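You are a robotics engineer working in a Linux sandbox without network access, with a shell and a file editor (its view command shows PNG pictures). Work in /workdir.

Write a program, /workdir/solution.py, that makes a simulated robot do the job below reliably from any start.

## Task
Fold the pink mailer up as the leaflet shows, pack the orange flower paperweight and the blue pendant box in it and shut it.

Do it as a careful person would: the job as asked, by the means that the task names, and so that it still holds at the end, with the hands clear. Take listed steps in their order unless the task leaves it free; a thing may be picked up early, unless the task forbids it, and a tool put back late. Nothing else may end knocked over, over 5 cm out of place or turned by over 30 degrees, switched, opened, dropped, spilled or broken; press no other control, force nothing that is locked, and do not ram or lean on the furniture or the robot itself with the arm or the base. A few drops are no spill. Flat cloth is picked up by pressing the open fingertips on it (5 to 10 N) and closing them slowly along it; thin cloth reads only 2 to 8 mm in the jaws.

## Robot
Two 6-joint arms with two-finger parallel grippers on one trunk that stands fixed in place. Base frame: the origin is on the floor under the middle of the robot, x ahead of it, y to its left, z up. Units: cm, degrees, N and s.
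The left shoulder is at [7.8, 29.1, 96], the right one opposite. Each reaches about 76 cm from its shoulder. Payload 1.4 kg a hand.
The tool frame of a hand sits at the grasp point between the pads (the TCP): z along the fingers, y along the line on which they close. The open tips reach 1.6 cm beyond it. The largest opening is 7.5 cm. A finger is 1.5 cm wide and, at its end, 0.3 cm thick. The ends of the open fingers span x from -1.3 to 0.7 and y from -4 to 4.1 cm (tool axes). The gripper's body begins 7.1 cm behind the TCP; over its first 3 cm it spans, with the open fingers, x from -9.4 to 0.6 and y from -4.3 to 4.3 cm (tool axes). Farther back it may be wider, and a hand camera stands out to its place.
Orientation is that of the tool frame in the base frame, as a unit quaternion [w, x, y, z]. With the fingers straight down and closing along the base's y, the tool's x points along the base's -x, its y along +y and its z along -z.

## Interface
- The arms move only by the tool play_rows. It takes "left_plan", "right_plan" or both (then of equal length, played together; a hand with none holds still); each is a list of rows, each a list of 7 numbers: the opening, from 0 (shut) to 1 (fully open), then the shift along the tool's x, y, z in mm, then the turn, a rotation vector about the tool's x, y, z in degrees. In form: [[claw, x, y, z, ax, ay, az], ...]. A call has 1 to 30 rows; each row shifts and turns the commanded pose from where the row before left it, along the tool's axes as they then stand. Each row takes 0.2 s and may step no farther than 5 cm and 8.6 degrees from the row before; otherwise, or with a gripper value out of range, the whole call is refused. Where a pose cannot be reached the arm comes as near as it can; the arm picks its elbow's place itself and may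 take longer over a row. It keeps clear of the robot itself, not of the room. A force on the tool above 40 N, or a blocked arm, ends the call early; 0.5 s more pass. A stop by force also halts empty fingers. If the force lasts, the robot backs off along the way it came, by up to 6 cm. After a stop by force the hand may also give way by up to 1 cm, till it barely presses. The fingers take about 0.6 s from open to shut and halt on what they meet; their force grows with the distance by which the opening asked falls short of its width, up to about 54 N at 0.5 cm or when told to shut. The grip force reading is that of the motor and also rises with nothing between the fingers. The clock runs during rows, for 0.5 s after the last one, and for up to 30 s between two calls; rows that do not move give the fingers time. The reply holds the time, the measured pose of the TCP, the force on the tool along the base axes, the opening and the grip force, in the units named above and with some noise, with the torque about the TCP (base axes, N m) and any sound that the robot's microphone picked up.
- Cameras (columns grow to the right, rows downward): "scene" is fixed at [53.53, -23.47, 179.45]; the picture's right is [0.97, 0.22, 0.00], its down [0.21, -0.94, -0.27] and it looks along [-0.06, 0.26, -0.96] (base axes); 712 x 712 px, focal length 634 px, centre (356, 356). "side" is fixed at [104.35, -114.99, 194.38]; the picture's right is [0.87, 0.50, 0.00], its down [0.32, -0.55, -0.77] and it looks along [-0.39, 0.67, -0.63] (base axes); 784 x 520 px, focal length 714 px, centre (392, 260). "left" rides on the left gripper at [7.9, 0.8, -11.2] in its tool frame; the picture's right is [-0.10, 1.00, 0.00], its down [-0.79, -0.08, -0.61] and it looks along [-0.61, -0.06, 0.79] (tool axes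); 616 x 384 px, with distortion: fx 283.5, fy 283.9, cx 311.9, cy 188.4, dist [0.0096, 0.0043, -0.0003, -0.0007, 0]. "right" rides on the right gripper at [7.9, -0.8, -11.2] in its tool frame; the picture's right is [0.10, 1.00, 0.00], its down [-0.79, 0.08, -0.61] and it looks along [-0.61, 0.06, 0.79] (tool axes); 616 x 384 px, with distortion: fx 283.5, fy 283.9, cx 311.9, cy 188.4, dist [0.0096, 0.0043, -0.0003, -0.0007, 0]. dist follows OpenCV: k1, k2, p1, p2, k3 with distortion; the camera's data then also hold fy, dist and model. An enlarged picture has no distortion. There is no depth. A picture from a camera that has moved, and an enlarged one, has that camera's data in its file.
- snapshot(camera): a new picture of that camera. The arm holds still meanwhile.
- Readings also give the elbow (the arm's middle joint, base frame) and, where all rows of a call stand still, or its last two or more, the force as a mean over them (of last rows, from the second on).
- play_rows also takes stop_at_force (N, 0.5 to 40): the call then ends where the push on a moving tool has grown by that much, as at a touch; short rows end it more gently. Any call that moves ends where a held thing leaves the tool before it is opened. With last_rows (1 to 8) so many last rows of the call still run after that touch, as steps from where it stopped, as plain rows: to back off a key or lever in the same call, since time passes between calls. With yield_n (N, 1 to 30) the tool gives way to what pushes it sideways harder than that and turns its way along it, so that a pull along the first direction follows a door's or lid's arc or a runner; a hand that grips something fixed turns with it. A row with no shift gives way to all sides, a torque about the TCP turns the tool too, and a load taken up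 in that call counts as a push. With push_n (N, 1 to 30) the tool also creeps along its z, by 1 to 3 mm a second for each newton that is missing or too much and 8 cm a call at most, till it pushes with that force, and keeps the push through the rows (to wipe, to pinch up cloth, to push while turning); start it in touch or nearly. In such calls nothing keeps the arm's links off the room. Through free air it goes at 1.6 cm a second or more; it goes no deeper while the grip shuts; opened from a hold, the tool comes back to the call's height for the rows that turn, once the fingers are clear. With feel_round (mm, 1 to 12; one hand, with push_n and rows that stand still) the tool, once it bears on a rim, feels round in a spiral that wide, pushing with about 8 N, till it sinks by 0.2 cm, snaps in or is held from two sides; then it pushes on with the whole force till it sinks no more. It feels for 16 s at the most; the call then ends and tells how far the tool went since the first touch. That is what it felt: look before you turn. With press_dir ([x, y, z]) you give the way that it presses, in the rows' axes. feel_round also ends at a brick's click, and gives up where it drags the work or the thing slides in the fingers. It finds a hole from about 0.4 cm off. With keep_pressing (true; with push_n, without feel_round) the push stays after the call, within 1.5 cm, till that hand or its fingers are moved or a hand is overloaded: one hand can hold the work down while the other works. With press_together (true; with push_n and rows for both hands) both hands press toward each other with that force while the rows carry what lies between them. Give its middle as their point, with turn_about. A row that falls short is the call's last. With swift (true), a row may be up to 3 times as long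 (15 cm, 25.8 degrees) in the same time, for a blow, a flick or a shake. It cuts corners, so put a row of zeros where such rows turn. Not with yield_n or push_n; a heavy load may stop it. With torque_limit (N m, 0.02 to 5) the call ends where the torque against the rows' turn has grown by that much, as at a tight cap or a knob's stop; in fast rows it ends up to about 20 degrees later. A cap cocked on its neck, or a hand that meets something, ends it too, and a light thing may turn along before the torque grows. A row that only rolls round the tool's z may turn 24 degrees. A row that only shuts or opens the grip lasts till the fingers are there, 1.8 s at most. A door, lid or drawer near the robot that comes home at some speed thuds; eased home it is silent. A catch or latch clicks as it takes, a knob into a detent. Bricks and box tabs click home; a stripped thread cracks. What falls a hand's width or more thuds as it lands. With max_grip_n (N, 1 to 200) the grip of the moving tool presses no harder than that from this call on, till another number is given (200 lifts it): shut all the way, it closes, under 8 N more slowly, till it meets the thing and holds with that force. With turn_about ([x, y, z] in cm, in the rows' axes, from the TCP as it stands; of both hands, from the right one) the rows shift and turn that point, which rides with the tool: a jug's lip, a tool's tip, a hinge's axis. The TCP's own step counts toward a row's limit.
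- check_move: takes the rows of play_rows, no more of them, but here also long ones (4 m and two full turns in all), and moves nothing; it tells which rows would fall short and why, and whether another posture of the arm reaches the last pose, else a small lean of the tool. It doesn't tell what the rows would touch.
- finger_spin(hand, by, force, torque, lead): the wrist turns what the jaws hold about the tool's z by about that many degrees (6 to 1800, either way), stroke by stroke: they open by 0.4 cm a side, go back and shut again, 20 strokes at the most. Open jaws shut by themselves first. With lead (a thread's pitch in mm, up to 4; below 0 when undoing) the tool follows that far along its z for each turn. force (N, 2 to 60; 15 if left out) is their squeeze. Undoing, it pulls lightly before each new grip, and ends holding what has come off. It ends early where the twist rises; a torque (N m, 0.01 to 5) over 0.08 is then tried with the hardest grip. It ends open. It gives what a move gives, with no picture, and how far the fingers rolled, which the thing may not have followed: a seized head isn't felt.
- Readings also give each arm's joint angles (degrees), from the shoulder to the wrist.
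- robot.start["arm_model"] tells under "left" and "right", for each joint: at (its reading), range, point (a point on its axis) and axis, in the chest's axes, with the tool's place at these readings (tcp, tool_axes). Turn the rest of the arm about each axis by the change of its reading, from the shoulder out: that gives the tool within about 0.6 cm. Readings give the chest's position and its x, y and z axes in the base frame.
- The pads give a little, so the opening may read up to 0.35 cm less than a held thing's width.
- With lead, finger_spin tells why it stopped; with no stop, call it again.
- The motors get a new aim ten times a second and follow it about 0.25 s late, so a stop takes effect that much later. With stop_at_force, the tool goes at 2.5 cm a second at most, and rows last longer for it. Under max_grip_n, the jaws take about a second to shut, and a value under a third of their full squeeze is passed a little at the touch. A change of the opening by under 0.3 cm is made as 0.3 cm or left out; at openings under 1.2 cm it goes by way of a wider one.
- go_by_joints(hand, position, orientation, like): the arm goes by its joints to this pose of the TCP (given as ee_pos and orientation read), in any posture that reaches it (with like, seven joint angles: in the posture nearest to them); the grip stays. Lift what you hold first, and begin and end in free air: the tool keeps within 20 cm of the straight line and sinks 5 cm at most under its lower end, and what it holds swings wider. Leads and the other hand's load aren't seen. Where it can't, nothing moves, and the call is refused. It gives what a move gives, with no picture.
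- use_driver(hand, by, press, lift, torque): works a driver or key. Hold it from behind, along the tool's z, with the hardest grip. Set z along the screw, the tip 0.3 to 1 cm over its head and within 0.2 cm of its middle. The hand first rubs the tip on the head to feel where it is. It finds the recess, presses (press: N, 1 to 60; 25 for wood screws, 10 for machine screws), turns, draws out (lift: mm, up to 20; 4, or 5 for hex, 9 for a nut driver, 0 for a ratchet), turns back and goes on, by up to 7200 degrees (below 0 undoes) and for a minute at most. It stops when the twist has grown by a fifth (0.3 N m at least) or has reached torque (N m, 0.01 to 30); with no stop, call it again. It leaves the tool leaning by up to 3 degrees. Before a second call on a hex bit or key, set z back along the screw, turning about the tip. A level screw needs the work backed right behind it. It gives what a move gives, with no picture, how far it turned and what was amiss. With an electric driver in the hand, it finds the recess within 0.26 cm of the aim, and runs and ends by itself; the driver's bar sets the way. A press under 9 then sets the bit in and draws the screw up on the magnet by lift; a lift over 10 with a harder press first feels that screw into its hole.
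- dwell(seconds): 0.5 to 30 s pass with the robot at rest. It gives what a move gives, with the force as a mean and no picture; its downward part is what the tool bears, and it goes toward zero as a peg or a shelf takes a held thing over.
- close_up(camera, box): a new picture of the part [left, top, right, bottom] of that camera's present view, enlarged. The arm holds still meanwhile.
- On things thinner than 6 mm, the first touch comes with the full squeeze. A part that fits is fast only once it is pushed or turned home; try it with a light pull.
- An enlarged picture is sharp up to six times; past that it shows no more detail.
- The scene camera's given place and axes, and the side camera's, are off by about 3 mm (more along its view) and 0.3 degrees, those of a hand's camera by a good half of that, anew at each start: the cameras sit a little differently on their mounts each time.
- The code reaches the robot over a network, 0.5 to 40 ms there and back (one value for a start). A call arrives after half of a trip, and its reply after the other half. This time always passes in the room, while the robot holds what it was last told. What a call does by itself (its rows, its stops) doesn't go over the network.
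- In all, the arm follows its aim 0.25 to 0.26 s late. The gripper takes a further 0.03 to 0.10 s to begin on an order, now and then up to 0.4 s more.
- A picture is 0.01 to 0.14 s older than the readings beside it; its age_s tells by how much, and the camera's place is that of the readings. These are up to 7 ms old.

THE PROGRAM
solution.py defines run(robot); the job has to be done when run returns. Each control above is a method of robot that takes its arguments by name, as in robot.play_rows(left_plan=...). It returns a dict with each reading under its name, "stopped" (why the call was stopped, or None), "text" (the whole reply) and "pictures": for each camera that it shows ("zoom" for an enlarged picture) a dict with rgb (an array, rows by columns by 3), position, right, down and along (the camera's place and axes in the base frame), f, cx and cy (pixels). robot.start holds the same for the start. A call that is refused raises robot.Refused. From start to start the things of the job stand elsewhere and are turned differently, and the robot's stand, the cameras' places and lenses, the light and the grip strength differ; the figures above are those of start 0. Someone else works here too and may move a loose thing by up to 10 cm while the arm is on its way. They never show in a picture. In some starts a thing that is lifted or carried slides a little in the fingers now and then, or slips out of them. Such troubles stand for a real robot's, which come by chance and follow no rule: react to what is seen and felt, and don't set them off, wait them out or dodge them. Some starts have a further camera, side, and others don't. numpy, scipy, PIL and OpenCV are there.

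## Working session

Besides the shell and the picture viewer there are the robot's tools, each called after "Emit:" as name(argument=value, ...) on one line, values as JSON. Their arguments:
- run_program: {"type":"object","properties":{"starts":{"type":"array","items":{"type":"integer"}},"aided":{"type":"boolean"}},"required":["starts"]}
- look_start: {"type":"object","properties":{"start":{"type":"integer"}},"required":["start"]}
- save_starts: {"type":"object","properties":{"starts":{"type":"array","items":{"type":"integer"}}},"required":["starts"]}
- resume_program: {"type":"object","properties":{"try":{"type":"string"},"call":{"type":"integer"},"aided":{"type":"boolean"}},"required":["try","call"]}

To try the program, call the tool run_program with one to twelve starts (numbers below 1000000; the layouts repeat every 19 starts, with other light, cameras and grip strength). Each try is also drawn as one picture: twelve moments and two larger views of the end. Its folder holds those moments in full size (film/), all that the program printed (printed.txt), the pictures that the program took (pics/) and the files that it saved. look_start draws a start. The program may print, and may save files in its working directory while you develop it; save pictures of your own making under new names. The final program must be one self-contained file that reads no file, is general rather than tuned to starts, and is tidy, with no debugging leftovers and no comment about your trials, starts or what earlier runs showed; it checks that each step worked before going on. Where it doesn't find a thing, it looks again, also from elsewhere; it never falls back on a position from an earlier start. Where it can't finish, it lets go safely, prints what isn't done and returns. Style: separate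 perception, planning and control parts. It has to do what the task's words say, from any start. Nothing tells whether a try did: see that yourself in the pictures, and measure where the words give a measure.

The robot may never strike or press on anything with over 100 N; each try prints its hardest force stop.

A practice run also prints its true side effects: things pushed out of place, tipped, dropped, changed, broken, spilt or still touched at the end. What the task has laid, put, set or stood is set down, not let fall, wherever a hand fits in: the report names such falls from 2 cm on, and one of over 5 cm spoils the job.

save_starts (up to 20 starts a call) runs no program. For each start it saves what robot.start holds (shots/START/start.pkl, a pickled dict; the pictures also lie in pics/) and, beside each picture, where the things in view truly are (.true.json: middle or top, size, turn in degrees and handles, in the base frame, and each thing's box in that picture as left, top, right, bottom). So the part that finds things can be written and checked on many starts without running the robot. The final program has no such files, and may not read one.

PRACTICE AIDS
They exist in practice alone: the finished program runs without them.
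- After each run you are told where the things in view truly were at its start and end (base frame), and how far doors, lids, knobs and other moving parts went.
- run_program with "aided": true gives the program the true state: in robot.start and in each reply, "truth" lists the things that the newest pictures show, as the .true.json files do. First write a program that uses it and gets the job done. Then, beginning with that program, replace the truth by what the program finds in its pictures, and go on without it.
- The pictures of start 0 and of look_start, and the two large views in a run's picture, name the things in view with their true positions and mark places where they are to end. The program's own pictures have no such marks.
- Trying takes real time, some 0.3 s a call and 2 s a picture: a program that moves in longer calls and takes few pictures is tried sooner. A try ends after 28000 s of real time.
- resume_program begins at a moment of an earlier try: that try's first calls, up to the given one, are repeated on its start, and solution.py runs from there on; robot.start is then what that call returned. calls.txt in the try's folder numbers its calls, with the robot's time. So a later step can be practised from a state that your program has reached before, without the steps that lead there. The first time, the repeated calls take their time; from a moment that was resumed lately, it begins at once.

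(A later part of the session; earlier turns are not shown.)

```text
LOOK [ 44.16  11.81 -80.22] FW=92 BW=90 L=-2 RFE=92 RBE=89 ROW=90 RWT=80 RIW=100 RLW=91 LFE=96 LBE=89 LOW=90 LWT=80 LIW=100 LLW=88 cpu 2.1
TRUE [ 44.5  11.9 -80. ] FW=90 BW=90 RFE=89 RBE=89 ROW=90 RWT=81 RIW=98 RLW=90 LFE=89 LBE=89 LOW=90 LWT=81 LIW=98 LLW=89 | err [-0.34 -0.09 -0.22] LFE=7
MARK 778  stage 8 t 0 real 2413
  plan right 20
   in_place [-0.    0.   -0.03] 0.92 127
LOOK [ 44.18  12.15 -80.73] FW=91 BW=90 L=-2 TF=46 RFE=92 RBE=89 ROW=90 RWT=80 RIW=100 RLW=91 LFE=96 LBE=89 LOW=90 LWT=80 LIW=100 LLW=88 cpu 3.8
TRUE [ 44.5  12.2 -81. ] FW=90 BW=90 TF=46 RFE=89 RBE=89 ROW=90 RWT=81 RIW=98 RLW=90 LFE=89 LBE=89 LOW=90 LWT=81 LIW=98 LLW=89 | err [-0.32 -0.05  0.27] LFE=7
MARK 802  stage 8 t 0 real 2517
STEP fold in the tuck flap call 802
  plan left 20
   in_place [-0.    0.02 -0.02] 0.91 213
TEXT 818 ['stopped in row 4 (left hand): the held thing left the tool; the commanded pose is now the measured one']
LOOK [ 44.13  12.29 -80.07] FW=91 BW=90 L=-1 TF=79 RFE=92 RBE=89 ROW=90 RWT=80 RIW=100 RLW=91 LFE=96 LBE=89 LOW=90 LWT=80 LIW=100 LLW=88 cpu 3.7
TRUE [ 44.4  12.4 -80. ] FW=90 BW=90 L=-1 TF=78 RFE=89 RBE=89 ROW=90 RWT=81 RIW=98 RLW=90 LFE=89 LBE=89 LOW=90 LWT=81 LIW=98 LLW=89 | err [-0.27 -0.11 -0.07] LFE=7
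MARK 830  stage 8 t 0 real 2608
STEP tip the lid call 830
  plan left 9
   in_place [-0.    0.04  0.05] 0.94 176
TEXT 842 ['stopped in row 1 (left hand): the held thing left the tool; the commanded pose is now the measured one']
LOOK [ 43.95  11.51 -81.7 ] FW=92 BW=91 L=30 TF=80 RFE=88 RBE=89 ROW=91 RWT=80 RIW=100 RLW=91 LFE=96 LBE=89 LOW=90 LWT=80 LIW=100 LLW=89 cpu 12.0
TRUE [ 44.2  11.5 -82. ] FW=91 BW=91 L=30 TF=78 RFE=90 RBE=89 ROW=90 RWT=81 RIW=98 RLW=90 LFE=89 LBE=89 LOW=90 LWT=81 LIW=98 LLW=89 | err [-0.25  0.01  0.3 ] LFE=7
MARK 849  stage 8 t 0 real 2684
STEP shut the lid call 849
  plan left 0
   in_place [-0.    0.01  0.04] 0.87 55
LOOK [ 44.48  11.88 -81.62] FW=90 BW=92 L=91 TF=111 RFE=88 RBE=89 ROW=90 RWT=80 RIW=100 RLW=74 LFE=96 LBE=89 LOW=90 LWT=80 LIW=100 LLW=64 cpu 7.4
TRUE [ 44.8  11.9 -81. ] FW=89 BW=91 L=91 TF=89 RFE=89 RBE=89 ROW=90 RWT=81 RIW=98 RLW=90 LFE=89 LBE=90 LOW=90 LWT=81 LIW=98 LLW=89 | err [-0.32 -0.02 -0.62] TF=22 RLW=-16 LFE=7 LLW=-24
MARK 874  stage 8 t 0 real 2760

start 111: the program ran to its end; ended at 1670 s after 876 calls; force stops 0; side effects: none; picture: runs/106_start111/film.png
truly, at the start (base frame, cm): pink mailer middle [27.0, 10.5, 74.1], turned -46.0 degrees; orange flower paperweight middle [55.2, -23.0, 76.2], turned -17.0 degrees; pink mailer inside top [27.3, 10.7, 74.3], turned -46.0 degrees; blue pendant box middle [58.3, -13.0, 76.1], turned -12.0 degrees; pink mailer back wall middle [32.6, 15.9, 74.1], turned to -0.0 degrees (shut 90.0, open 0.0); pink mailer right back ear middle [40.0, 8.1, 74.1], turned to 0.0 degrees (shut 90.0, open 0.0); pink mailer right outer wall middle [35.0, 2.2, 74.1], turned to -0.0 degrees (shut 90.0, open 0.0); pink mailer lid middle [38.1, 21.2, 74.1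], turned to -0.0 degrees (shut 90.0, open 0.0); pink mailer front wall middle [21.4, 5.0, 74.1], turned to 0.0 degrees (shut 90.0, open 0.0); pink mailer right wall top middle [37.1, 0.1, 74.1], turned to -0.0 degrees (shut 90.0, open 0.0); pink mailer right lid wing middle [44.8, 14.4, 74.1], turned to 0.0 degrees (shut 90.0, open 0.0); pink mailer left back ear middle [25.0, 23.5, 74.1], turned to 0.0 degrees (shut 90.0, open 0.0); pink mailer left outer wall middle [19.0, 18.7, 74.1], turned to -0.0 degrees (shut 90.0, open 0.0); pink mailer right front ear middle [29.0, -2.6, 74.1], turned to -0.0 degrees (shut 90.0, open 0.0); pink mailer right inner wall middle [39.1, -2.0, 74.1], turned to -0.0 degrees (shut 90.0, open 0.0); pink mailer left lid wing middle [31.4, 28.2, 74.1], turned to 0.0 degrees (shut 90.0, open 0.0)
truly, at the end (base frame, cm): pink mailer middle [43.1, 12.7, 74.1], turned -84.0 degrees; orange flower paperweight middle [44.1, 9.2, 75.4], turned 41.0 degrees; pink mailer inside top [43.5, 12.7, 74.3], turned -84.0 degrees; blue pendant box middle [42.9, 15.3, 75.3], turned -83.0 degrees; pink mailer left wall top middle [42.2, 21.2, 79.5], turned to 81.8 degrees (shut 90.0, open 0.0); pink mailer left front ear middle [39.3, 20.8, 76.7], turned to 89.4 degrees (shut 90.0, open 0.0); pink mailer left outer wall middle [42.2, 21.5, 76.8], turned to 89.5 degrees (shut 90.0, open 0.0); pink mailer left lid wing middle [42.4, 20.3, 77.3], turned to 90.8 degrees (shut 90.0, open 0.0); pink mailer left inner wall middle [42.3, 20.8, 77.0], turned to 97.4 degrees (shut 90.0, open 0.0); pink mailer left back ear middle [45.1, 21.4, 76.6], turned to 89.5 degrees (shut 90.0, open 0.0); pink mailer lid middle [43.1, 12.7, 79.2], turned to 91.3 degrees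 (shut 90.0, open 0.0); pink mailer front wall middle [37.9, 12.1, 76.8], turned to 89.2 degrees (shut 90.0, open 0.0); pink mailer tuck flap middle [38.2, 12.2, 76.7], turned to 88.2 degrees (shut 90.0, open 0.0); pink mailer back wall middle [48.2, 13.2, 76.8], turned to 91.3 degrees (shut 90.0, open 0.0); pink mailer right wall top middle [44.0, 4.2, 79.5], turned to 78.5 degrees (shut 90.0, open 0.0); pink mailer right lid wing middle [44.0, 5.0, 77.3], turned to 90.4 degrees (shut 90.0, open 0.0)
truly, parts that move: pink mailer back wall turns from 90 (shut) to 0 (open) degrees: -0 at the start, -0.1 to 91.7 on the way, 91.3 at the end; pink mailer right back ear turns from 90 (shut) to 0 (open) degrees: 0 at the start, 0 to 148.7 on the way, 89.5 at the end; pink mailer right outer wall turns from 90 (shut) to 0 (open) degrees: -0 at the start, -0.1 to 90.6 on the way, 89.6 at the end; pink mailer lid turns from 90 (shut) to 0 (open) degrees: -0 at the start, -3.7 to 91.3 on the way, 91.3 at the end; pink mailer front wall turns from 90 (shut) to 0 (open) degrees: 0 at the start, 0 to 145.9 on the way, 89.2 at the end; pink mailer right wall top turns from 90 (shut) to 0 (open) degrees: -0 at the start, -0.1 to 98 on the way, 78.5 at the end; pink mailer right lid wing turns from 90 (shut) to 0 (open) degrees: 0 at the start, -1.8 to 152 on the way, 90.4 at the end; pink mailer left back ear turns from 90 (shut) to 0 (open) degrees: 0 at the start, 0 to 152.5 on the way, 89.5 at the end
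e 7 t 0 real 2282
STEP fold in the right lid wing call 757
  plan right 17
   in_place [ 0.01 -0.01 -0.04] 0.93 140
LOOK [ 41.87  13.55 -82.45] FW=91 BW=91 L=-2 TF=1 RFE=88 RBE=89 ROW=90 RWT=89 RIW=99 RLW=91 LFE=92 LBE=91 LOW=90 LWT=80 LIW=100 LLW=92 cpu 1.5
TRUE [ 42.7  13.3 -82. ] FW=91 BW=90 RFE=90 RBE=90 ROW=90 RWT=79 RIW=100 RLW=90 LFE=89 LBE=89 LOW=90 LWT=82 LIW=97 LLW=91 | err [-0.83  0.25 -0.45] RWT=10
MARK 782  stage 7 t 0 real 2371
STAGE tuck the lid in
STEP bend the tuck flap call 782
  plan right 27
   in_place [ 0.01 -0.01 -0.13] 0.94 170
LOOK [ 42.02  13.66 -83.68] FW=91 BW=90 L=-2 TF=46 RFE=88 RBE=89 ROW=90 RWT=89 RIW=99 RLW=91 LFE=96 LBE=91 LOW=90 LWT=80 LIW=100 LLW=92 cpu 3.4
TRUE [ 42.8  13.4 -84. ] FW=91 BW=90 L=-1 TF=45 RFE=90 RBE=90 ROW=90 RWT=79 RIW=100 RLW=90 LFE=89 LBE=89 LOW=90 LWT=82 LIW=98 LLW=91 | err [-0.78  0.26  0.32] RWT=10 LFE=7
MARK 804  stage 8 t 0 real 2466
STEP fold in the tuck flap call 804
  plan left 15
   in_place [-0.   -0.01  0.01] 0.95 208
TEXT 819 ['stopped in row 4 (left hand): the held thing left the tool; the commanded pose is now the measured one']
LOOK [ 41.85  13.82 -82.74] FW=91 BW=91 L=-3 TF=78 RFE=88 RBE=89 ROW=91 RWT=89 RIW=99 RLW=91 LFE=96 LBE=91 LOW=90 LWT=80 LIW=100 LLW=92 cpu 3.8
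TRUE [ 42.6  13.6 -83. ] FW=90 BW=90 L=-1 TF=76 RFE=90 RBE=90 ROW=90 RWT=78 RIW=101 RLW=90 LFE=89 LBE=89 LOW=90 LWT=82 LIW=97 LLW=91 | err [-0.75  0.22  0.26] RWT=11 LFE=7
MARK 831  stage 8 t 0 real 2559
STEP tip the lid call 831
  plan left 9
   in_place [ 0.01  0.   -0.07] 0.94 271
TEXT 843 ['stopped in row 1 (left hand): the held thing left the tool; the commanded pose is now the measured one']
LOOK [ 42.03  12.86 -83.5 ] FW=91 BW=92 L=31 TF=80 RFE=88 RBE=89 ROW=90 RWT=89 RIW=99 RLW=91 LFE=96 LBE=91 LOW=91 LWT=80 LIW=100 LLW=92 cpu 5.4
TRUE [ 42.8  12.6 -84. ] FW=91 BW=91 L=32 TF=77 RFE=90 RBE=90 ROW=90 RWT=78 RIW=101 RLW=90 LFE=90 LBE=89 LOW=90 LWT=82 LIW=97 LLW=91 | err [-0.77  0.26  0.5 ] RWT=11 LFE=6
MARK 850  stage 8 t 0 real 2620
STEP shut the lid call 850
  plan left 0
   in_place [ 0.01  0.01 -0.05] 0.94 149
LOOK [ 42.25  12.91 -83.88] FW=90 BW=91 L=92 TF=84 RFE=88 RBE=89 ROW=90 RWT=89 RIW=99 RLW=74 LFE=96 LBE=91 LOW=91 LWT=80 LIW=100 LLW=67 cpu 6.8
TRUE [ 43.1  12.7 -84. ] FW=89 BW=91 L=91 TF=88 RFE=89 RBE=90 ROW=90 RWT=78 RIW=101 RLW=90 LFE=89 LBE=90 LOW=90 LWT=82 LIW=97 LLW=91 | err [-0.85  0.21  0.12] TF=-4 RWT=11 RLW=-17 LFE=7 LLW=-24
MARK 876  stage 8 t 0 real 2690
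```

```bash
cd /workdir && wc -l src/* && ls runs | tail -30
```

```text
   203 src/a_geom.py
   120 src/b_eyes.py
    96 src/b_model.py
   281 src/b_sight.py
   111 src/b_things.py
   253 src/c_plan.py
   216 src/d_ctrl.py
    15 src/dev1.py
    44 src/dev2.py
    55 src/dev3.py
    95 src/dev4.py
    30 src/e1.py
    23 src/e10.py
     9 src/e11.py
    20 src/e12.py
     9 src/e13.py
    27 src/e14.py
    20 src/e15.py
    10 src/e16.py
    14 src/e17.py
    10 src/e18.py
     8 src/e19.py
    25 src/e2.py
    11 src/e20.py
    11 src/e21.py
     7 src/e22.py
     9 src/e23.py
     7 src/e24.py
     5 src/e25.py
     6 src/e26.py
     4 src/e27.py
     9 src/e28.py
     4 src/e29.py
    18 src/e3.py
    22 src/e30.py
    10 src/e31.py
    28 src/e32.py
    32 src/e33.py
    39 src/e34.py
    46 src/e35.py
    44 src/e36.py
    25 src/e4.py
     7 src/e40.py
     6 src/e41.py
    10 src/e42.py
     4 src/e43.py
     4 src/e44.py
    24 src/e5.py
    16 src/e6.py
     8 src/e7.py
    26 src/e8.py
     6 src/e9.py
   197 src/e_move.py
   130 src/e_order.py
   474 src/e_steps.py
   108 src/extra1.py
   371 src/f_skills.py
   299 src/g_job.py
    26 src/kin0.py
    46 src/lib0.py
   117 src/lib1.py
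   385 src/old_e_steps_paddle.txt
   505 src/x_lab.py
  4800 total
103_start77
103_start79
103_start81
103_start83
103_start84
104_start88
104_start89
104_start90
104_start91
104_start92
104_start93
104_start94
104_start95
104_start96
104_start97
104_start98
104_start99
105_start98
106_start100
106_start101
106_start102
106_start103
106_start104
106_start105
106_start106
106_start107
106_start108
106_start109
106_start110
106_start111
```

```bash
cd /workdir && diff -r /tmp/src_104 src | head -300
```

```text
diff -r /tmp/src_104/b_things.py src/b_things.py
78c78,79
<     drawings = np.array([pixels.mean(0) for pixels in patches(opened(view.pink > 0.25, 5), 60) if len(pixels) * (view.depth(mailer.origin) / view.f) ** 2 < 150])
---
>     pink = opened((view.pink > 0.25) & (view.bright > 0.3), 5)
>     drawings = np.array([pixels.mean(0) for pixels in patches(pink, 60) if len(pixels) * (view.depth(mailer.origin) / view.f) ** 2 < 150])
diff -r /tmp/src_104/d_ctrl.py src/d_ctrl.py
52,53c52,54
<     def balls(self):
<         return arm_balls(self.hand, self.aim_joints, self.aim.gap)
---
>     def balls(self, pose=None):
>         pose = pose or self.aim
>         return arm_balls(self.hand, inverse(self.hand, pose.tip, pose.R)[0], pose.gap)
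diff -r /tmp/src_104/e_steps.py src/e_steps.py
391c391
<     plan = plan_with_help(scene, hand, stations, holding_tray(mailer, OTHER[hand], [stations[-1].mailer]), attitudes)
---
>     plan = plan_with_help(scene, hand, stations, holding_tray(mailer, OTHER[hand], [station.mailer for station in stations[2:]]), attitudes)
441c441
<     slanting = np.interp(mailer.folds[TUCK], (45, 70), (0.9, 2.3))  # keeps the finger from missing a steep flap's edge
---
>     slanting = np.interp(mailer.folds[TUCK], (45, 70), (1.1, 2.6))  # keeps the finger from missing a steep flap's edge
443c443
<         (5, mailer.folds[TUCK], slanting, 5.5 - slanting, 0), (1.8, 62, 2.3, 3.2, 2), (0.1, 92, 2.9, 2.6, 5), (-1.5, 118, 2.9, 2, 5),
---
>         (5, mailer.folds[TUCK], slanting, 5.5 - slanting, 0), (2, 62, 2.6, 2.9, 2), (0.1, 92, 3.2, 2.3, 6), (-1.5, 118, 2.9, 1.7, 6),
451c451,454
<     plan = cheapest(plan_alone(scene, hand, astride_lid(mailer, TUCK, stroke), along_lid(mailer, range(-35, 36, 5))) for hand in SIDE)
---
>     stations, attitudes = astride_lid(mailer, TUCK, stroke), along_lid(mailer, range(-35, 36, 5))
>     states = [station.mailer for station in stations[:5:2]]
>     plan = cheapest(plan_alone(scene, hand, stations, attitudes) if tipped else
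>                     plan_with_help(scene, hand, stations, holding_tray(mailer, OTHER[hand], states), attitudes) for hand in SIDE)
diff -r /tmp/src_104/f_skills.py src/f_skills.py
253,255c253,257
<         helper = self.arms[self.helper].sent_balls(self.held)
<         poses = [start.toward(goal, share) for share in np.linspace(1, 0.5, 6)]
<         return next((pose for pose in poses if arm_clearance(self.arms[hand].sent_balls(pose), helper) > -0.9), poses[-1])
---
>         arm, helper = self.arms[hand], self.arms[self.helper]
>         poses = [start.toward(goal, share) for share in np.linspace(1, 0.5, 11)]
>         is_clear = lambda pose: (arm_clearance(arm.sent_balls(pose), helper.sent_balls(self.held)) > -0.9
>                                  and arm_clearance(arm.balls(pose), helper.balls(self.held)) > -1.6)
>         return next(filter(is_clear, poses), poses[-1])
diff -r /tmp/src_104/g_job.py src/g_job.py
56c56,57
<         if leaflet := find_leaflet(view, self.mailer):
---
>         leaflet, known = find_leaflet(view, self.mailer), self.scene.things.get("leaflet")
>         if leaflet and known and np.linalg.norm(leaflet.centre - known.centre) < 15:
185a187,189
>         for side in self.hands.locked:  # its inner folds are better known than they are seen
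>             if self.mailer.folds[side + " outer wall"] > 80:
>                 self.scene.mailer = self.mailer.folded(dict(zip(side_flap(side)[1:], ROLLED[1:])))
```

```bash
cd /workdir && cat src/e_order.py src/e_move.py
```

```text
# ============================================================================ planning: what comes next, and where

FLAT_PLACE, TRAY_PLACE, LID_PLACE = (38, 12, -78), (43, 14, -82), (44, 12, -80)  # where the arms reach well
TIPPED = {LID: 34, TUCK: 84}
FRONT_EARS, BACK_EARS = ("left front ear", "right front ear"), ("left back ear", "right back ear")
WINGS = ("left lid wing", "right lid wing")
SHUT = {LID: 91, TUCK: 88, **dict.fromkeys(WINGS, 90)}
SPLAYED = dict.fromkeys(FRONT_EARS, -40)  # by the side flaps, when the front wall is folded far over
RAISED, WELL_RAISED = 10, 21  # the folds from which a fingertip fits under a panel's edge, barely and with ease


class Step:
    """One thing to do to the mailer: its planner, the skill that carries the plan out, and the folds that it should leave."""

    def __init__(self, name, planner, skill, folds, place):
        self.name, self.planner, self.skill, self.folds, self.place = name, planner, skill, folds, place


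def find_place(scene, planner, favourite, elsewhere):
    """A free place for the mailer, near a favourite one, at which a step is easy; else the least hard one."""
    places = favourite + np.array([(x, y, yaw) for x in range(-14, 9, 2) for y in range(-36, 16, 3) for yaw in range(-48, 49, 8)])
    room = scene.room_for(places)
    rank = np.linalg.norm((places - favourite) * [1, 0.5, 0.35], axis=1) + beyond(-room, -4, 1.2) + np.where(room < 0.6, np.inf, 0)
    rank[stride(places, scene.mailer.place) < 5 * elsewhere] = np.inf
    best, least, chance = scene.mailer.place, np.inf, np.random.default_rng(0)
    for count in range(130):
        if least < (EASY + min(count, 10) if count < 50 else FAIR):
            break
        if count % 65 < 25 and np.isfinite(rank.min()):
            place = places[rank.argmin()]
            rank += 8 * np.exp(-(stride(places, place) / 4.5) ** 2)
            rank[(places == place).all(1)] = np.inf
        else:
            nearby = best + chance.normal(0, [1.5, 2, 7], (40, 3))
            place = nearby[np.minimum(scene.room_for(nearby), 0.4).argmax()]
        cost = planner(scene.having(scene.mailer.put(place))).cost + 50 * max(-scene.room_for(place), 0)
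        if cost < least:
            best, least = place, cost
    return best


def lift_step(panel, roll):
    return Step(f"raise the edge of the {panel}", lambda scene: plan_lift_edge(scene, panel, roll), "lift_edge", {panel: 16}, FLAT_PLACE)


def front_wall_step(folds, tries):
    name, lift = "fold up the front wall", lift_step(FRONT, 42)
    if folds[FRONT] < (WELL_RAISED if tries[lift.name] < min(2 + tries[name], 5) else RAISED):
        return lift
    if folds[FRONT] < 83:
        return Step(name, lambda scene: plan_front_wall(scene, 157 + 3 * min(tries[name], 2)), "sweep", {FRONT: 92, **SPLAYED}, FLAT_PLACE)
    return None


def plan_back_ear_lift(scene):
    """Raises the edge of that ear by which the back wall is easier to fold up."""
    plans = []
    for ear in BACK_EARS:
        plans.append(plan_lift_edge(scene, ear, 36))
        plans[-1].cost = max(plans[-1].cost, plan_back_wall(scene.having(scene.mailer.folded({ear: 16})), ear).cost)
    return cheapest(plans)


def back_wall_step(folds, tries, enough=38):
    name, ears = "fold up the back wall", [ear for ear in BACK_EARS if folds[ear] < 55]
    if folds[BACK] > (enough if tries[name] < 3 else 28) or not ears:
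        return None
    ear = max(ears, key=folds.get)
    if folds[ear] < RAISED and folds[BACK] < 14:
        return Step("raise the edge of a back ear", plan_back_ear_lift, "lift_edge", dict.fromkeys(BACK_EARS, 8), FLAT_PLACE)
    return Step(name, lambda scene: plan_back_wall(scene, ear), "turn_by_ear", {BACK: 44, ear: 27}, FLAT_PLACE)


def ear_step(folds, tries):
    for side in SIDE:
        if sum(folds[panel] for panel in side_flap(side)) < RAISED:
            return lift_step(side + " inner wall", 40)
    if tries["fold up the back wall"] < 2 and (step := back_wall_step(folds, tries, 30)):
        return step
    for ear in FRONT_EARS + BACK_EARS[::-1]:
        if folds[ear] < 76:
            name = "fold in the " + ear
            return Step(name, lambda scene: plan_ear(scene, ear, 152 + 4 * min(tries[name], 2)), "sweep", {ear: 89}, TRAY_PLACE)
    return None


def side_step(folds, tries, locked):
    for side in ("right", "left"):
        name, (outer, top, inner) = f"roll in the {side} side", side_flap(side)
        if folds[outer] + folds[top] + folds[inner] < RAISED:
            return lift_step(inner, 40)
        if folds[outer] < 75 or side not in locked and (tries[name] < 2 or folds[top] + folds[inner] < 160):
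            return Step(name, lambda scene: plan_side(scene, side), "fold_side", {BACK: 90, **dict(zip(side_flap(side), ROLLED))}, TRAY_PLACE)
    return None


def wing_step(folds, tries):
    for wing in WINGS:
        if folds[wing] < 45:
            return Step("bend the " + wing, lambda scene: plan_turn_wing(scene, wing, 108), "turn_flap", {wing: 62}, LID_PLACE)
        if folds[wing] < 80:
            return Step("fold in the " + wing, lambda scene: plan_squeeze_wing(scene, wing), "squeeze_flap", {wing: 90}, LID_PLACE)
    return None


def plan_tip_lid(scene):
    """The mailer is hard to move once its lid is tipped, so its place has to do for shutting too."""
    plan = plan_squeeze_tuck_flap(scene, 62)
    plan.cost = max(plan.cost, plan_shut(scene.having(scene.mailer.folded(TIPPED))).cost)
    return plan


def lid_step(folds, tries):
    name = "tip the lid"
    if folds[LID] > 83:
        for flap in (TUCK, *WINGS):
            if folds[flap] < (60 if flap == TUCK else 35):
                raise Stuck(f"the {flap} sticks out")
        if folds[LID] > 88.5 or tries["press the lid home"] == 2:
            return None
        return Step("press the lid home", plan_shut, "shut_lid", SHUT, LID_PLACE)
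    if folds[LID] < 20 and folds[TUCK] < 35:
        return Step("bend the tuck flap", lambda scene: plan_turn_tuck_flap(scene, 90), "turn_flap", {TUCK: 49}, LID_PLACE)
    if folds[LID] < 20 and folds[TUCK] < 66:
        return Step("fold in the tuck flap", plan_squeeze_tuck_flap, "squeeze_flap", {TUCK: 78}, LID_PLACE)
    if folds[LID] < 20 or folds[LID] < 60 and (folds[TUCK] < 66 or folds[TUCK] < 76 and tries[name] < 2 + tries["shut the lid"]):
        return Step(name, plan_tip_lid, "squeeze_flap", {**TIPPED, LID: max(folds[LID], TIPPED[LID])}, LID_PLACE)
    return Step("shut the lid", plan_shut, "shut_lid", SHUT, LID_PLACE)


# ============================================================================ planning: looking, moving the mailer, packing

HAND_CAMERA, HAND_SIGHT = np.array([7.9, 0, -11.2]) - TIP, np.array([-0.38, 0, 0.92])  # the sight line passes above the fingers
PRESS_SPOTS = {"base": (0, 0), LID: (0, 15.5), FRONT: (0, -7.7), "left outer wall": (-11.5, 0), "right outer wall": (11.5, 0),
               "left inner wall": (-17, 0), "right inner wall": (17, 0)}
SEATS = {BOX: (-2.9, 0.3), WEIGHT: (3.3, 0.3)}
DRAG_PRESS = 8
CARRYING = 7.2  # the height of a carried thing's foot


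def plan_viewpoint(scene, hand, target, distance):
    """A pose from which a hand's camera looks steeply down on a point."""
    place = lambda R: target - R @ (HAND_CAMERA + distance * HAND_SIGHT)
    liking = lambda R: (angle_between(R @ HAND_SIGHT, -Z) / 6) ** 2
    return plan_alone(scene, hand, [Station(place, liking, FULL_GAP)])


def plan_tour(scene, hand, count=7):
    """Poses, as unlike each other as can be, from which a hand's camera sees the flat blank."""
    R = ATTITUDES[angle_between(ATTITUDES @ HAND_SIGHT, -Z) < 48]
    tips = scene.mailer.at(0, 3) + np.random.default_rng(0).uniform(-5, 5, (len(R), 3)) * [1, 1, 0] - R @ (HAND_CAMERA + 28 * HAND_SIGHT)
    q, spare = inverse(hand, tips, R)
    room = scene.clearance(arm_balls(hand, q, FULL_GAP), other=RESTING[OTHER[hand]])
    q = q[(spare > 9) & (room > 2.5) & (tips[:, 2] > TABLE + 8)]
    postures = [REST]
    while len(postures) <= min(count, len(q)):
        postures.append(q[np.linalg.norm(q[:, None] - postures, axis=-1).min(1).argmax()])
    return [Pose(*forward(hand, posture), FULL_GAP) for posture in sorted(postures[1:], key=lambda posture: -posture[5])]


def stride(a, b):
    """How far the mailer's parts go between two places."""
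    return np.linalg.norm((np.asarray(a) - b) * [1, 1, 0.3], axis=-1)


def plan_leg(scene, goal, longest):
    """Places that lead the mailer part of the way to a goal, round the other things."""
    start = scene.mailer.place
    goal = np.r_[goal[:2], start[2] + wrap(goal[2] - start[2])]
    via, chance = (start + goal) / 2, np.random.default_rng(0)
    for spread in ([6, 7, 18], [2, 2, 8]):
        vias = via + np.r_[[[0, 0, 0]], chance.normal(0, spread, (160, 3))]
        paths = np.r_[np.linspace(start, vias, 7)[:-1], np.linspace(vias, goal, 7)]
        room = scene.room_for(paths)
        need = np.minimum(np.minimum(room[0] + 0.4 * stride(paths, start), room[-1] + 0.4 * stride(paths, goal)), 2)
        gone = np.cumsum(np.r_[np.zeros((1, len(vias))), stride(paths[1:], paths[:-1])], 0)
        best = (gone[-1] + 6 * np.maximum(need - room, 0).sum(0) - 30 * np.minimum(room.min(0), 0) + np.maximum(30 - paths[6, :, 0], 0)).argmin()
        via = vias[best]
    length = gone[-1, best] / np.ceil(gone[-1, best] / longest)
    return np.array([np.interp(np.linspace(0, length, 5), gone[:, best], values) for values in paths[:, best].T]).T


def plan_drag(scene, places):
    """Both hands press on parts of the mailer that lie flat, well apart, and slide it through places."""
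    states, courses = [scene.mailer.put(place) for place in places], {hand: [] for hand in SIDE}
    for panel, spot in PRESS_SPOTS.items():
        points = np.array([state.at(*spot, CARD) for state in states])
        if scene.table.distance(points).max() < -2 and scene.mailer.on(panel, *spot)[2] < TABLE + 1.3:
            stations = [Station(on_face(points[0], Z, 2.5), upright(35), touching=tuple(PANELS))]
            stations += [Station(on_face(point, Z), upright(70), 0, state, tuple(PANELS), steady=3).straining(-DRAG_PRESS * Z) for point, state in zip(points, states)]
            for hand in SIDE:
                course = Course(scene, hand, stations, keep=200)
                courses[hand].append((course.best(None, REST), course, np.array(spot)))
    pairs = []
    for (left_cost, left_poses, left_balls), _, left_spot in courses["left"]:
        for (right_cost, *_), course, right_spot in courses["right"]:
            span = np.linalg.norm(left_spot - right_spot)
            if span > 14 and (states[2].at(*left_spot) - states[2].at(*right_spot))[1] > 0:
                pairs.append((left_cost + 200 / span, right_cost, left_poses, left_balls, course))
    plans = [Plan(np.inf, "left", [])]
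    for cost, right_cost, poses, balls, course in sorted(pairs, key=lambda pair: pair[0] + pair[1]):
        if cost + right_cost < cheapest(plans).cost:
            right_cost, right_poses, _ = course.best(balls, REST)
            plans.append(Plan(cost + right_cost, "left", poses, hold_poses=right_poses))
    return cheapest(plans)


def plan_shift(scene, places):
    """One hand takes the mailer through places by its front wall."""
    mailer, plans = scene.mailer, []
    for u in (-3, 3):
        hold = pinching(mailer, FRONT, [(u, -8.3)], [])[0]
        stations = hold.stations + [Station(state.on(FRONT, u, -8.3), whichever, CARD, state, (FRONT,), steady=30, turned=turn(Z, state.yaw - mailer.yaw))
                                    for state in map(mailer.put, places[1:])]
        plans += [plan_alone(scene, hand, stations, hold.attitudes) for hand in SIDE]
    return cheapest(plans)


def plan_pull_out(scene):
    """One hand stops the leaflet, whose stand rests on the blank, while the other slides the blank from under it."""
    mailer, leaflet = scene.mailer, scene.things["leaflet"]
    rim, (along, inward, up) = rim_points(mailer, slice(None))[0], leaflet.axes.T
    foot, away = leaflet.centre - leaflet.axes @ (leaflet.half * [0, 1, 1]), -np.cross(Z, along)
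    caught = rim[leaflet.distance(rim + Z).argmin()]
    ways = turn(Z, np.arange(-45, 46, 15)) @ away
    places = mailer.place + (max((foot - caught) @ away, 0) + 4) * ways / (ways @ away)[:, None]
    end = places[(np.minimum(scene.without("leaflet").room_for(places), 1.5) + 2 * ways @ away).argmax()]
    holds = []
    for beside, height in ((0, 4), (0, 9), (6, 6), (-6, 6)):
        point = foot + along * np.clip((caught - foot) @ along + beside, -19, 19) + height * up
        holds.append(Hold([Station(on_face(point, -inward, gap), whichever, touching=("leaflet",), steady=30) for gap in (3, 0.1)], press=0))
    states, plans = [mailer.put(place) for place in np.linspace(mailer.place, end, 3)], []
    for (rank, spot), hand in product(enumerate([(0, 0), (6, 0), (-6, 0), (11.5, 0), (-11.5, 0)]), SIDE):
        stations = [Station(on_face(state.at(*spot, CARD), Z, height), upright(60), PRESS_GAP, state, tuple(PANELS), -press * Z, 30)
                    for state, height, press in [(mailer, 2.5, 0)] + [(state, 0, 2 * DRAG_PRESS) for state in states]]
        plans.append(plan_with_help(scene, hand, stations, holds, LEVEL_JAWS))
        plans[-1].cost, plans[-1].end = plans[-1].cost + 3 * rank, end
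        if plans[-1].cost < EASY:
            break
    return cheapest(plans)


def plan_move(scene, goal):
    """The next leg of the mailer's way to a place: by its front wall if that stands and can be reached, else by pressing on it."""
    plans = []
    for longest in (16, 8, 4):
        places = plan_leg(scene, goal, longest)
        for planner in (plan_shift, plan_drag) if scene.mailer.folds[FRONT] > 60 else (plan_drag,):
            plans.append(planner(scene, places))
            plans[-1].end = places[-1]
            if plans[-1].cost < FAIR:
                return plans[-1]
    return cheapest(plans)


LEANS = np.arange(-60, 61, 4)
BESIDE_FINGERS = ("board", "base", BOX, WEIGHT, *(name for name in PANELS if name.startswith(("left", "right")) and "wing" not in name))


def grasp_options(scene, hand, foot, yaws, gap, short, tips=(0,)):
    """For each lean of the hand, the cheapest way to hold a thing that stands at a place: costs, attitudes and fingertips.

    The jaws close along one of the yaws, so far short of the thing's middle; tips are angles by which it may be out of level.
    """
    tips = np.array(tips, float)[:, None]
    R = turn(Z, yaws) @ turn(X, LEANS[:, None, None] + tips) @ with_jaws(X, -Z)[0]
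    points = foot + 0.7 * R[..., 2] - short * unit(R[..., 2] * [1, 1, 0]) + (1.1 + short / 6 + 3 * sin(np.abs(tips)))[..., None] * Z
    cost = (tips / 5) ** 2
    for place in (points, points + (TABLE + CARRYING - foot[2]) * Z):
        q, spare = inverse(hand, place, R)
        room = scene.clearance(arm_balls(hand, q, gap), None, BESIDE_FINGERS, RESTING[OTHER[hand]])
        cost = cost + tightness((spare - 7) / 5) + tightness(room) + crowding(scene, place, R, gap)
    best = np.arange(len(LEANS)), *np.unravel_index(cost.reshape(len(LEANS), -1).argmin(1), cost.shape[1:])
    return cost[best], R[best], points[best]


def crowding(scene, points, R, gap):
    """The cost of fingers that come down close to an item that they aren't meant for, or just as they did when they missed."""
    fingers = points[..., None, :] + (BOTH_FINGERS[:, :3] + np.sign(BOTH_FINGERS[:, 1:2]) * gap / 2 * Y) @ transpose(R)
    rooms = [(scene.things[name].distance(fingers) - BOTH_FINGERS[:, 3]).min(-1) for name in SEATS if name in scene.things]
    alike = [(np.linalg.norm(points - pose.tip, axis=-1) < 1.5) & ((R * pose.R).sum((-2, -1)) > 2.9) for pose in scene.misses]
    return sum(beyond(-room, -0.9, 0.4) + 20 * (room < 0) for room in rooms) + 20 * sum(alike)


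def plan_carry(scene, item, foot, yaws, askew=0):
    """A hand takes an item, with its jaws askew by an angle, and sets it down at a place, turned to one of some yaws."""
    others = scene.without(item.name)
    width = 2 * (item.outline @ [cos(askew), sin(askew)]).max() if askew % 90 == 0 else 2 * item.outline[:, 0].max() / cos(askew) + 0.7
    both_ways = lambda yaws: np.r_[yaws, np.add(yaws, 180)] + askew
    own, plans = range(0, 180, 20) if item.name == WEIGHT else [item.yaw], []
    for hand, short in product(SIDE, (0, 2.4) if item.name == BOX and askew == 0 else (0,)):
        up = grasp_options(others, hand, item.foot, both_ways(own), FULL_GAP, short)
        down = grasp_options(others, hand, foot, both_ways(yaws), width + 1, short, (0, -7, 7, -14, 14))
        cost = up[0] + down[0] + (LEANS / 25) ** 2 + 5 * short
        take, put = (Pose(points[cost.argmin()], R[cost.argmin()], FULL_GAP) for _, R, points in (up, down))
        raised = lambda pose, place: pose.but((TABLE + CARRYING - place[2]) * Z)
        plans.append(Plan(cost.min(), hand, [raised(take, item.foot), take, raised(put, foot), put]))
    plan = cheapest(plans)
    corners = (item.corners() - plan.poses[1].tip) @ plan.poses[1].R
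    plan.item, plan.foot, plan.others = item, foot, others
    plan.is_held = lambda gap: 2 * item.outline[:, 0].max() - 0.9 < gap < width + 0.9
    plan.cargo = np.linspace(corners, np.roll(corners, 2, 0), 5).reshape(-1, 3)
    return plan


def plan_packing(scene, item):
    return plan_carry(scene, item, scene.mailer.at(*SEATS[item.name], CARD), [scene.mailer.yaw])


def plan_parking(scene, item):
    """Sets an item down on the table where it is easy to take."""
    spots = np.array([(x, y, TABLE) for x in range(30, 53, 3) for y in range(-42, 43, 3)])
    room = np.min([block.distance(spots + Z) for block in scene.things.values()] + [*scene.mailer.distances(spots + Z).values()], 0)
    cost = beyond(-room, -12, 1.5) + beyond(scene.table.distance(spots), -7, 0.5) + np.abs(spots[:, 0] - 43) / 3 + np.linalg.norm(spots - item.foot, axis=1) / 4
    spot = spots[cost.argmin()]
    facing = np.degrees(np.arctan2(spot[1] - np.copysign(30, spot[1]), spot[0])) - 90
    plans = []
    for askew, doubt in ((0, 0), (12, 5), (-12, 5), (24, 15), (-24, 15), (90, 30))[:6 if item.name == BOX else 1]:
        plans.append(plan_carry(scene, item, spot, facing + np.array([-30, 0, 30]), askew))
        plans[-1].cost += doubt
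    plan = cheapest(plans)
    turned = plan.poses[3].R @ plan.poses[1].R.T @ item.axes
    parked = Thing(item.name, spot, np.degrees(np.arctan2(turned[1, 0], turned[0, 0])))
    plan.cost = max(plan.cost, plan_packing(scene, parked).cost) + 15
    return plan
```

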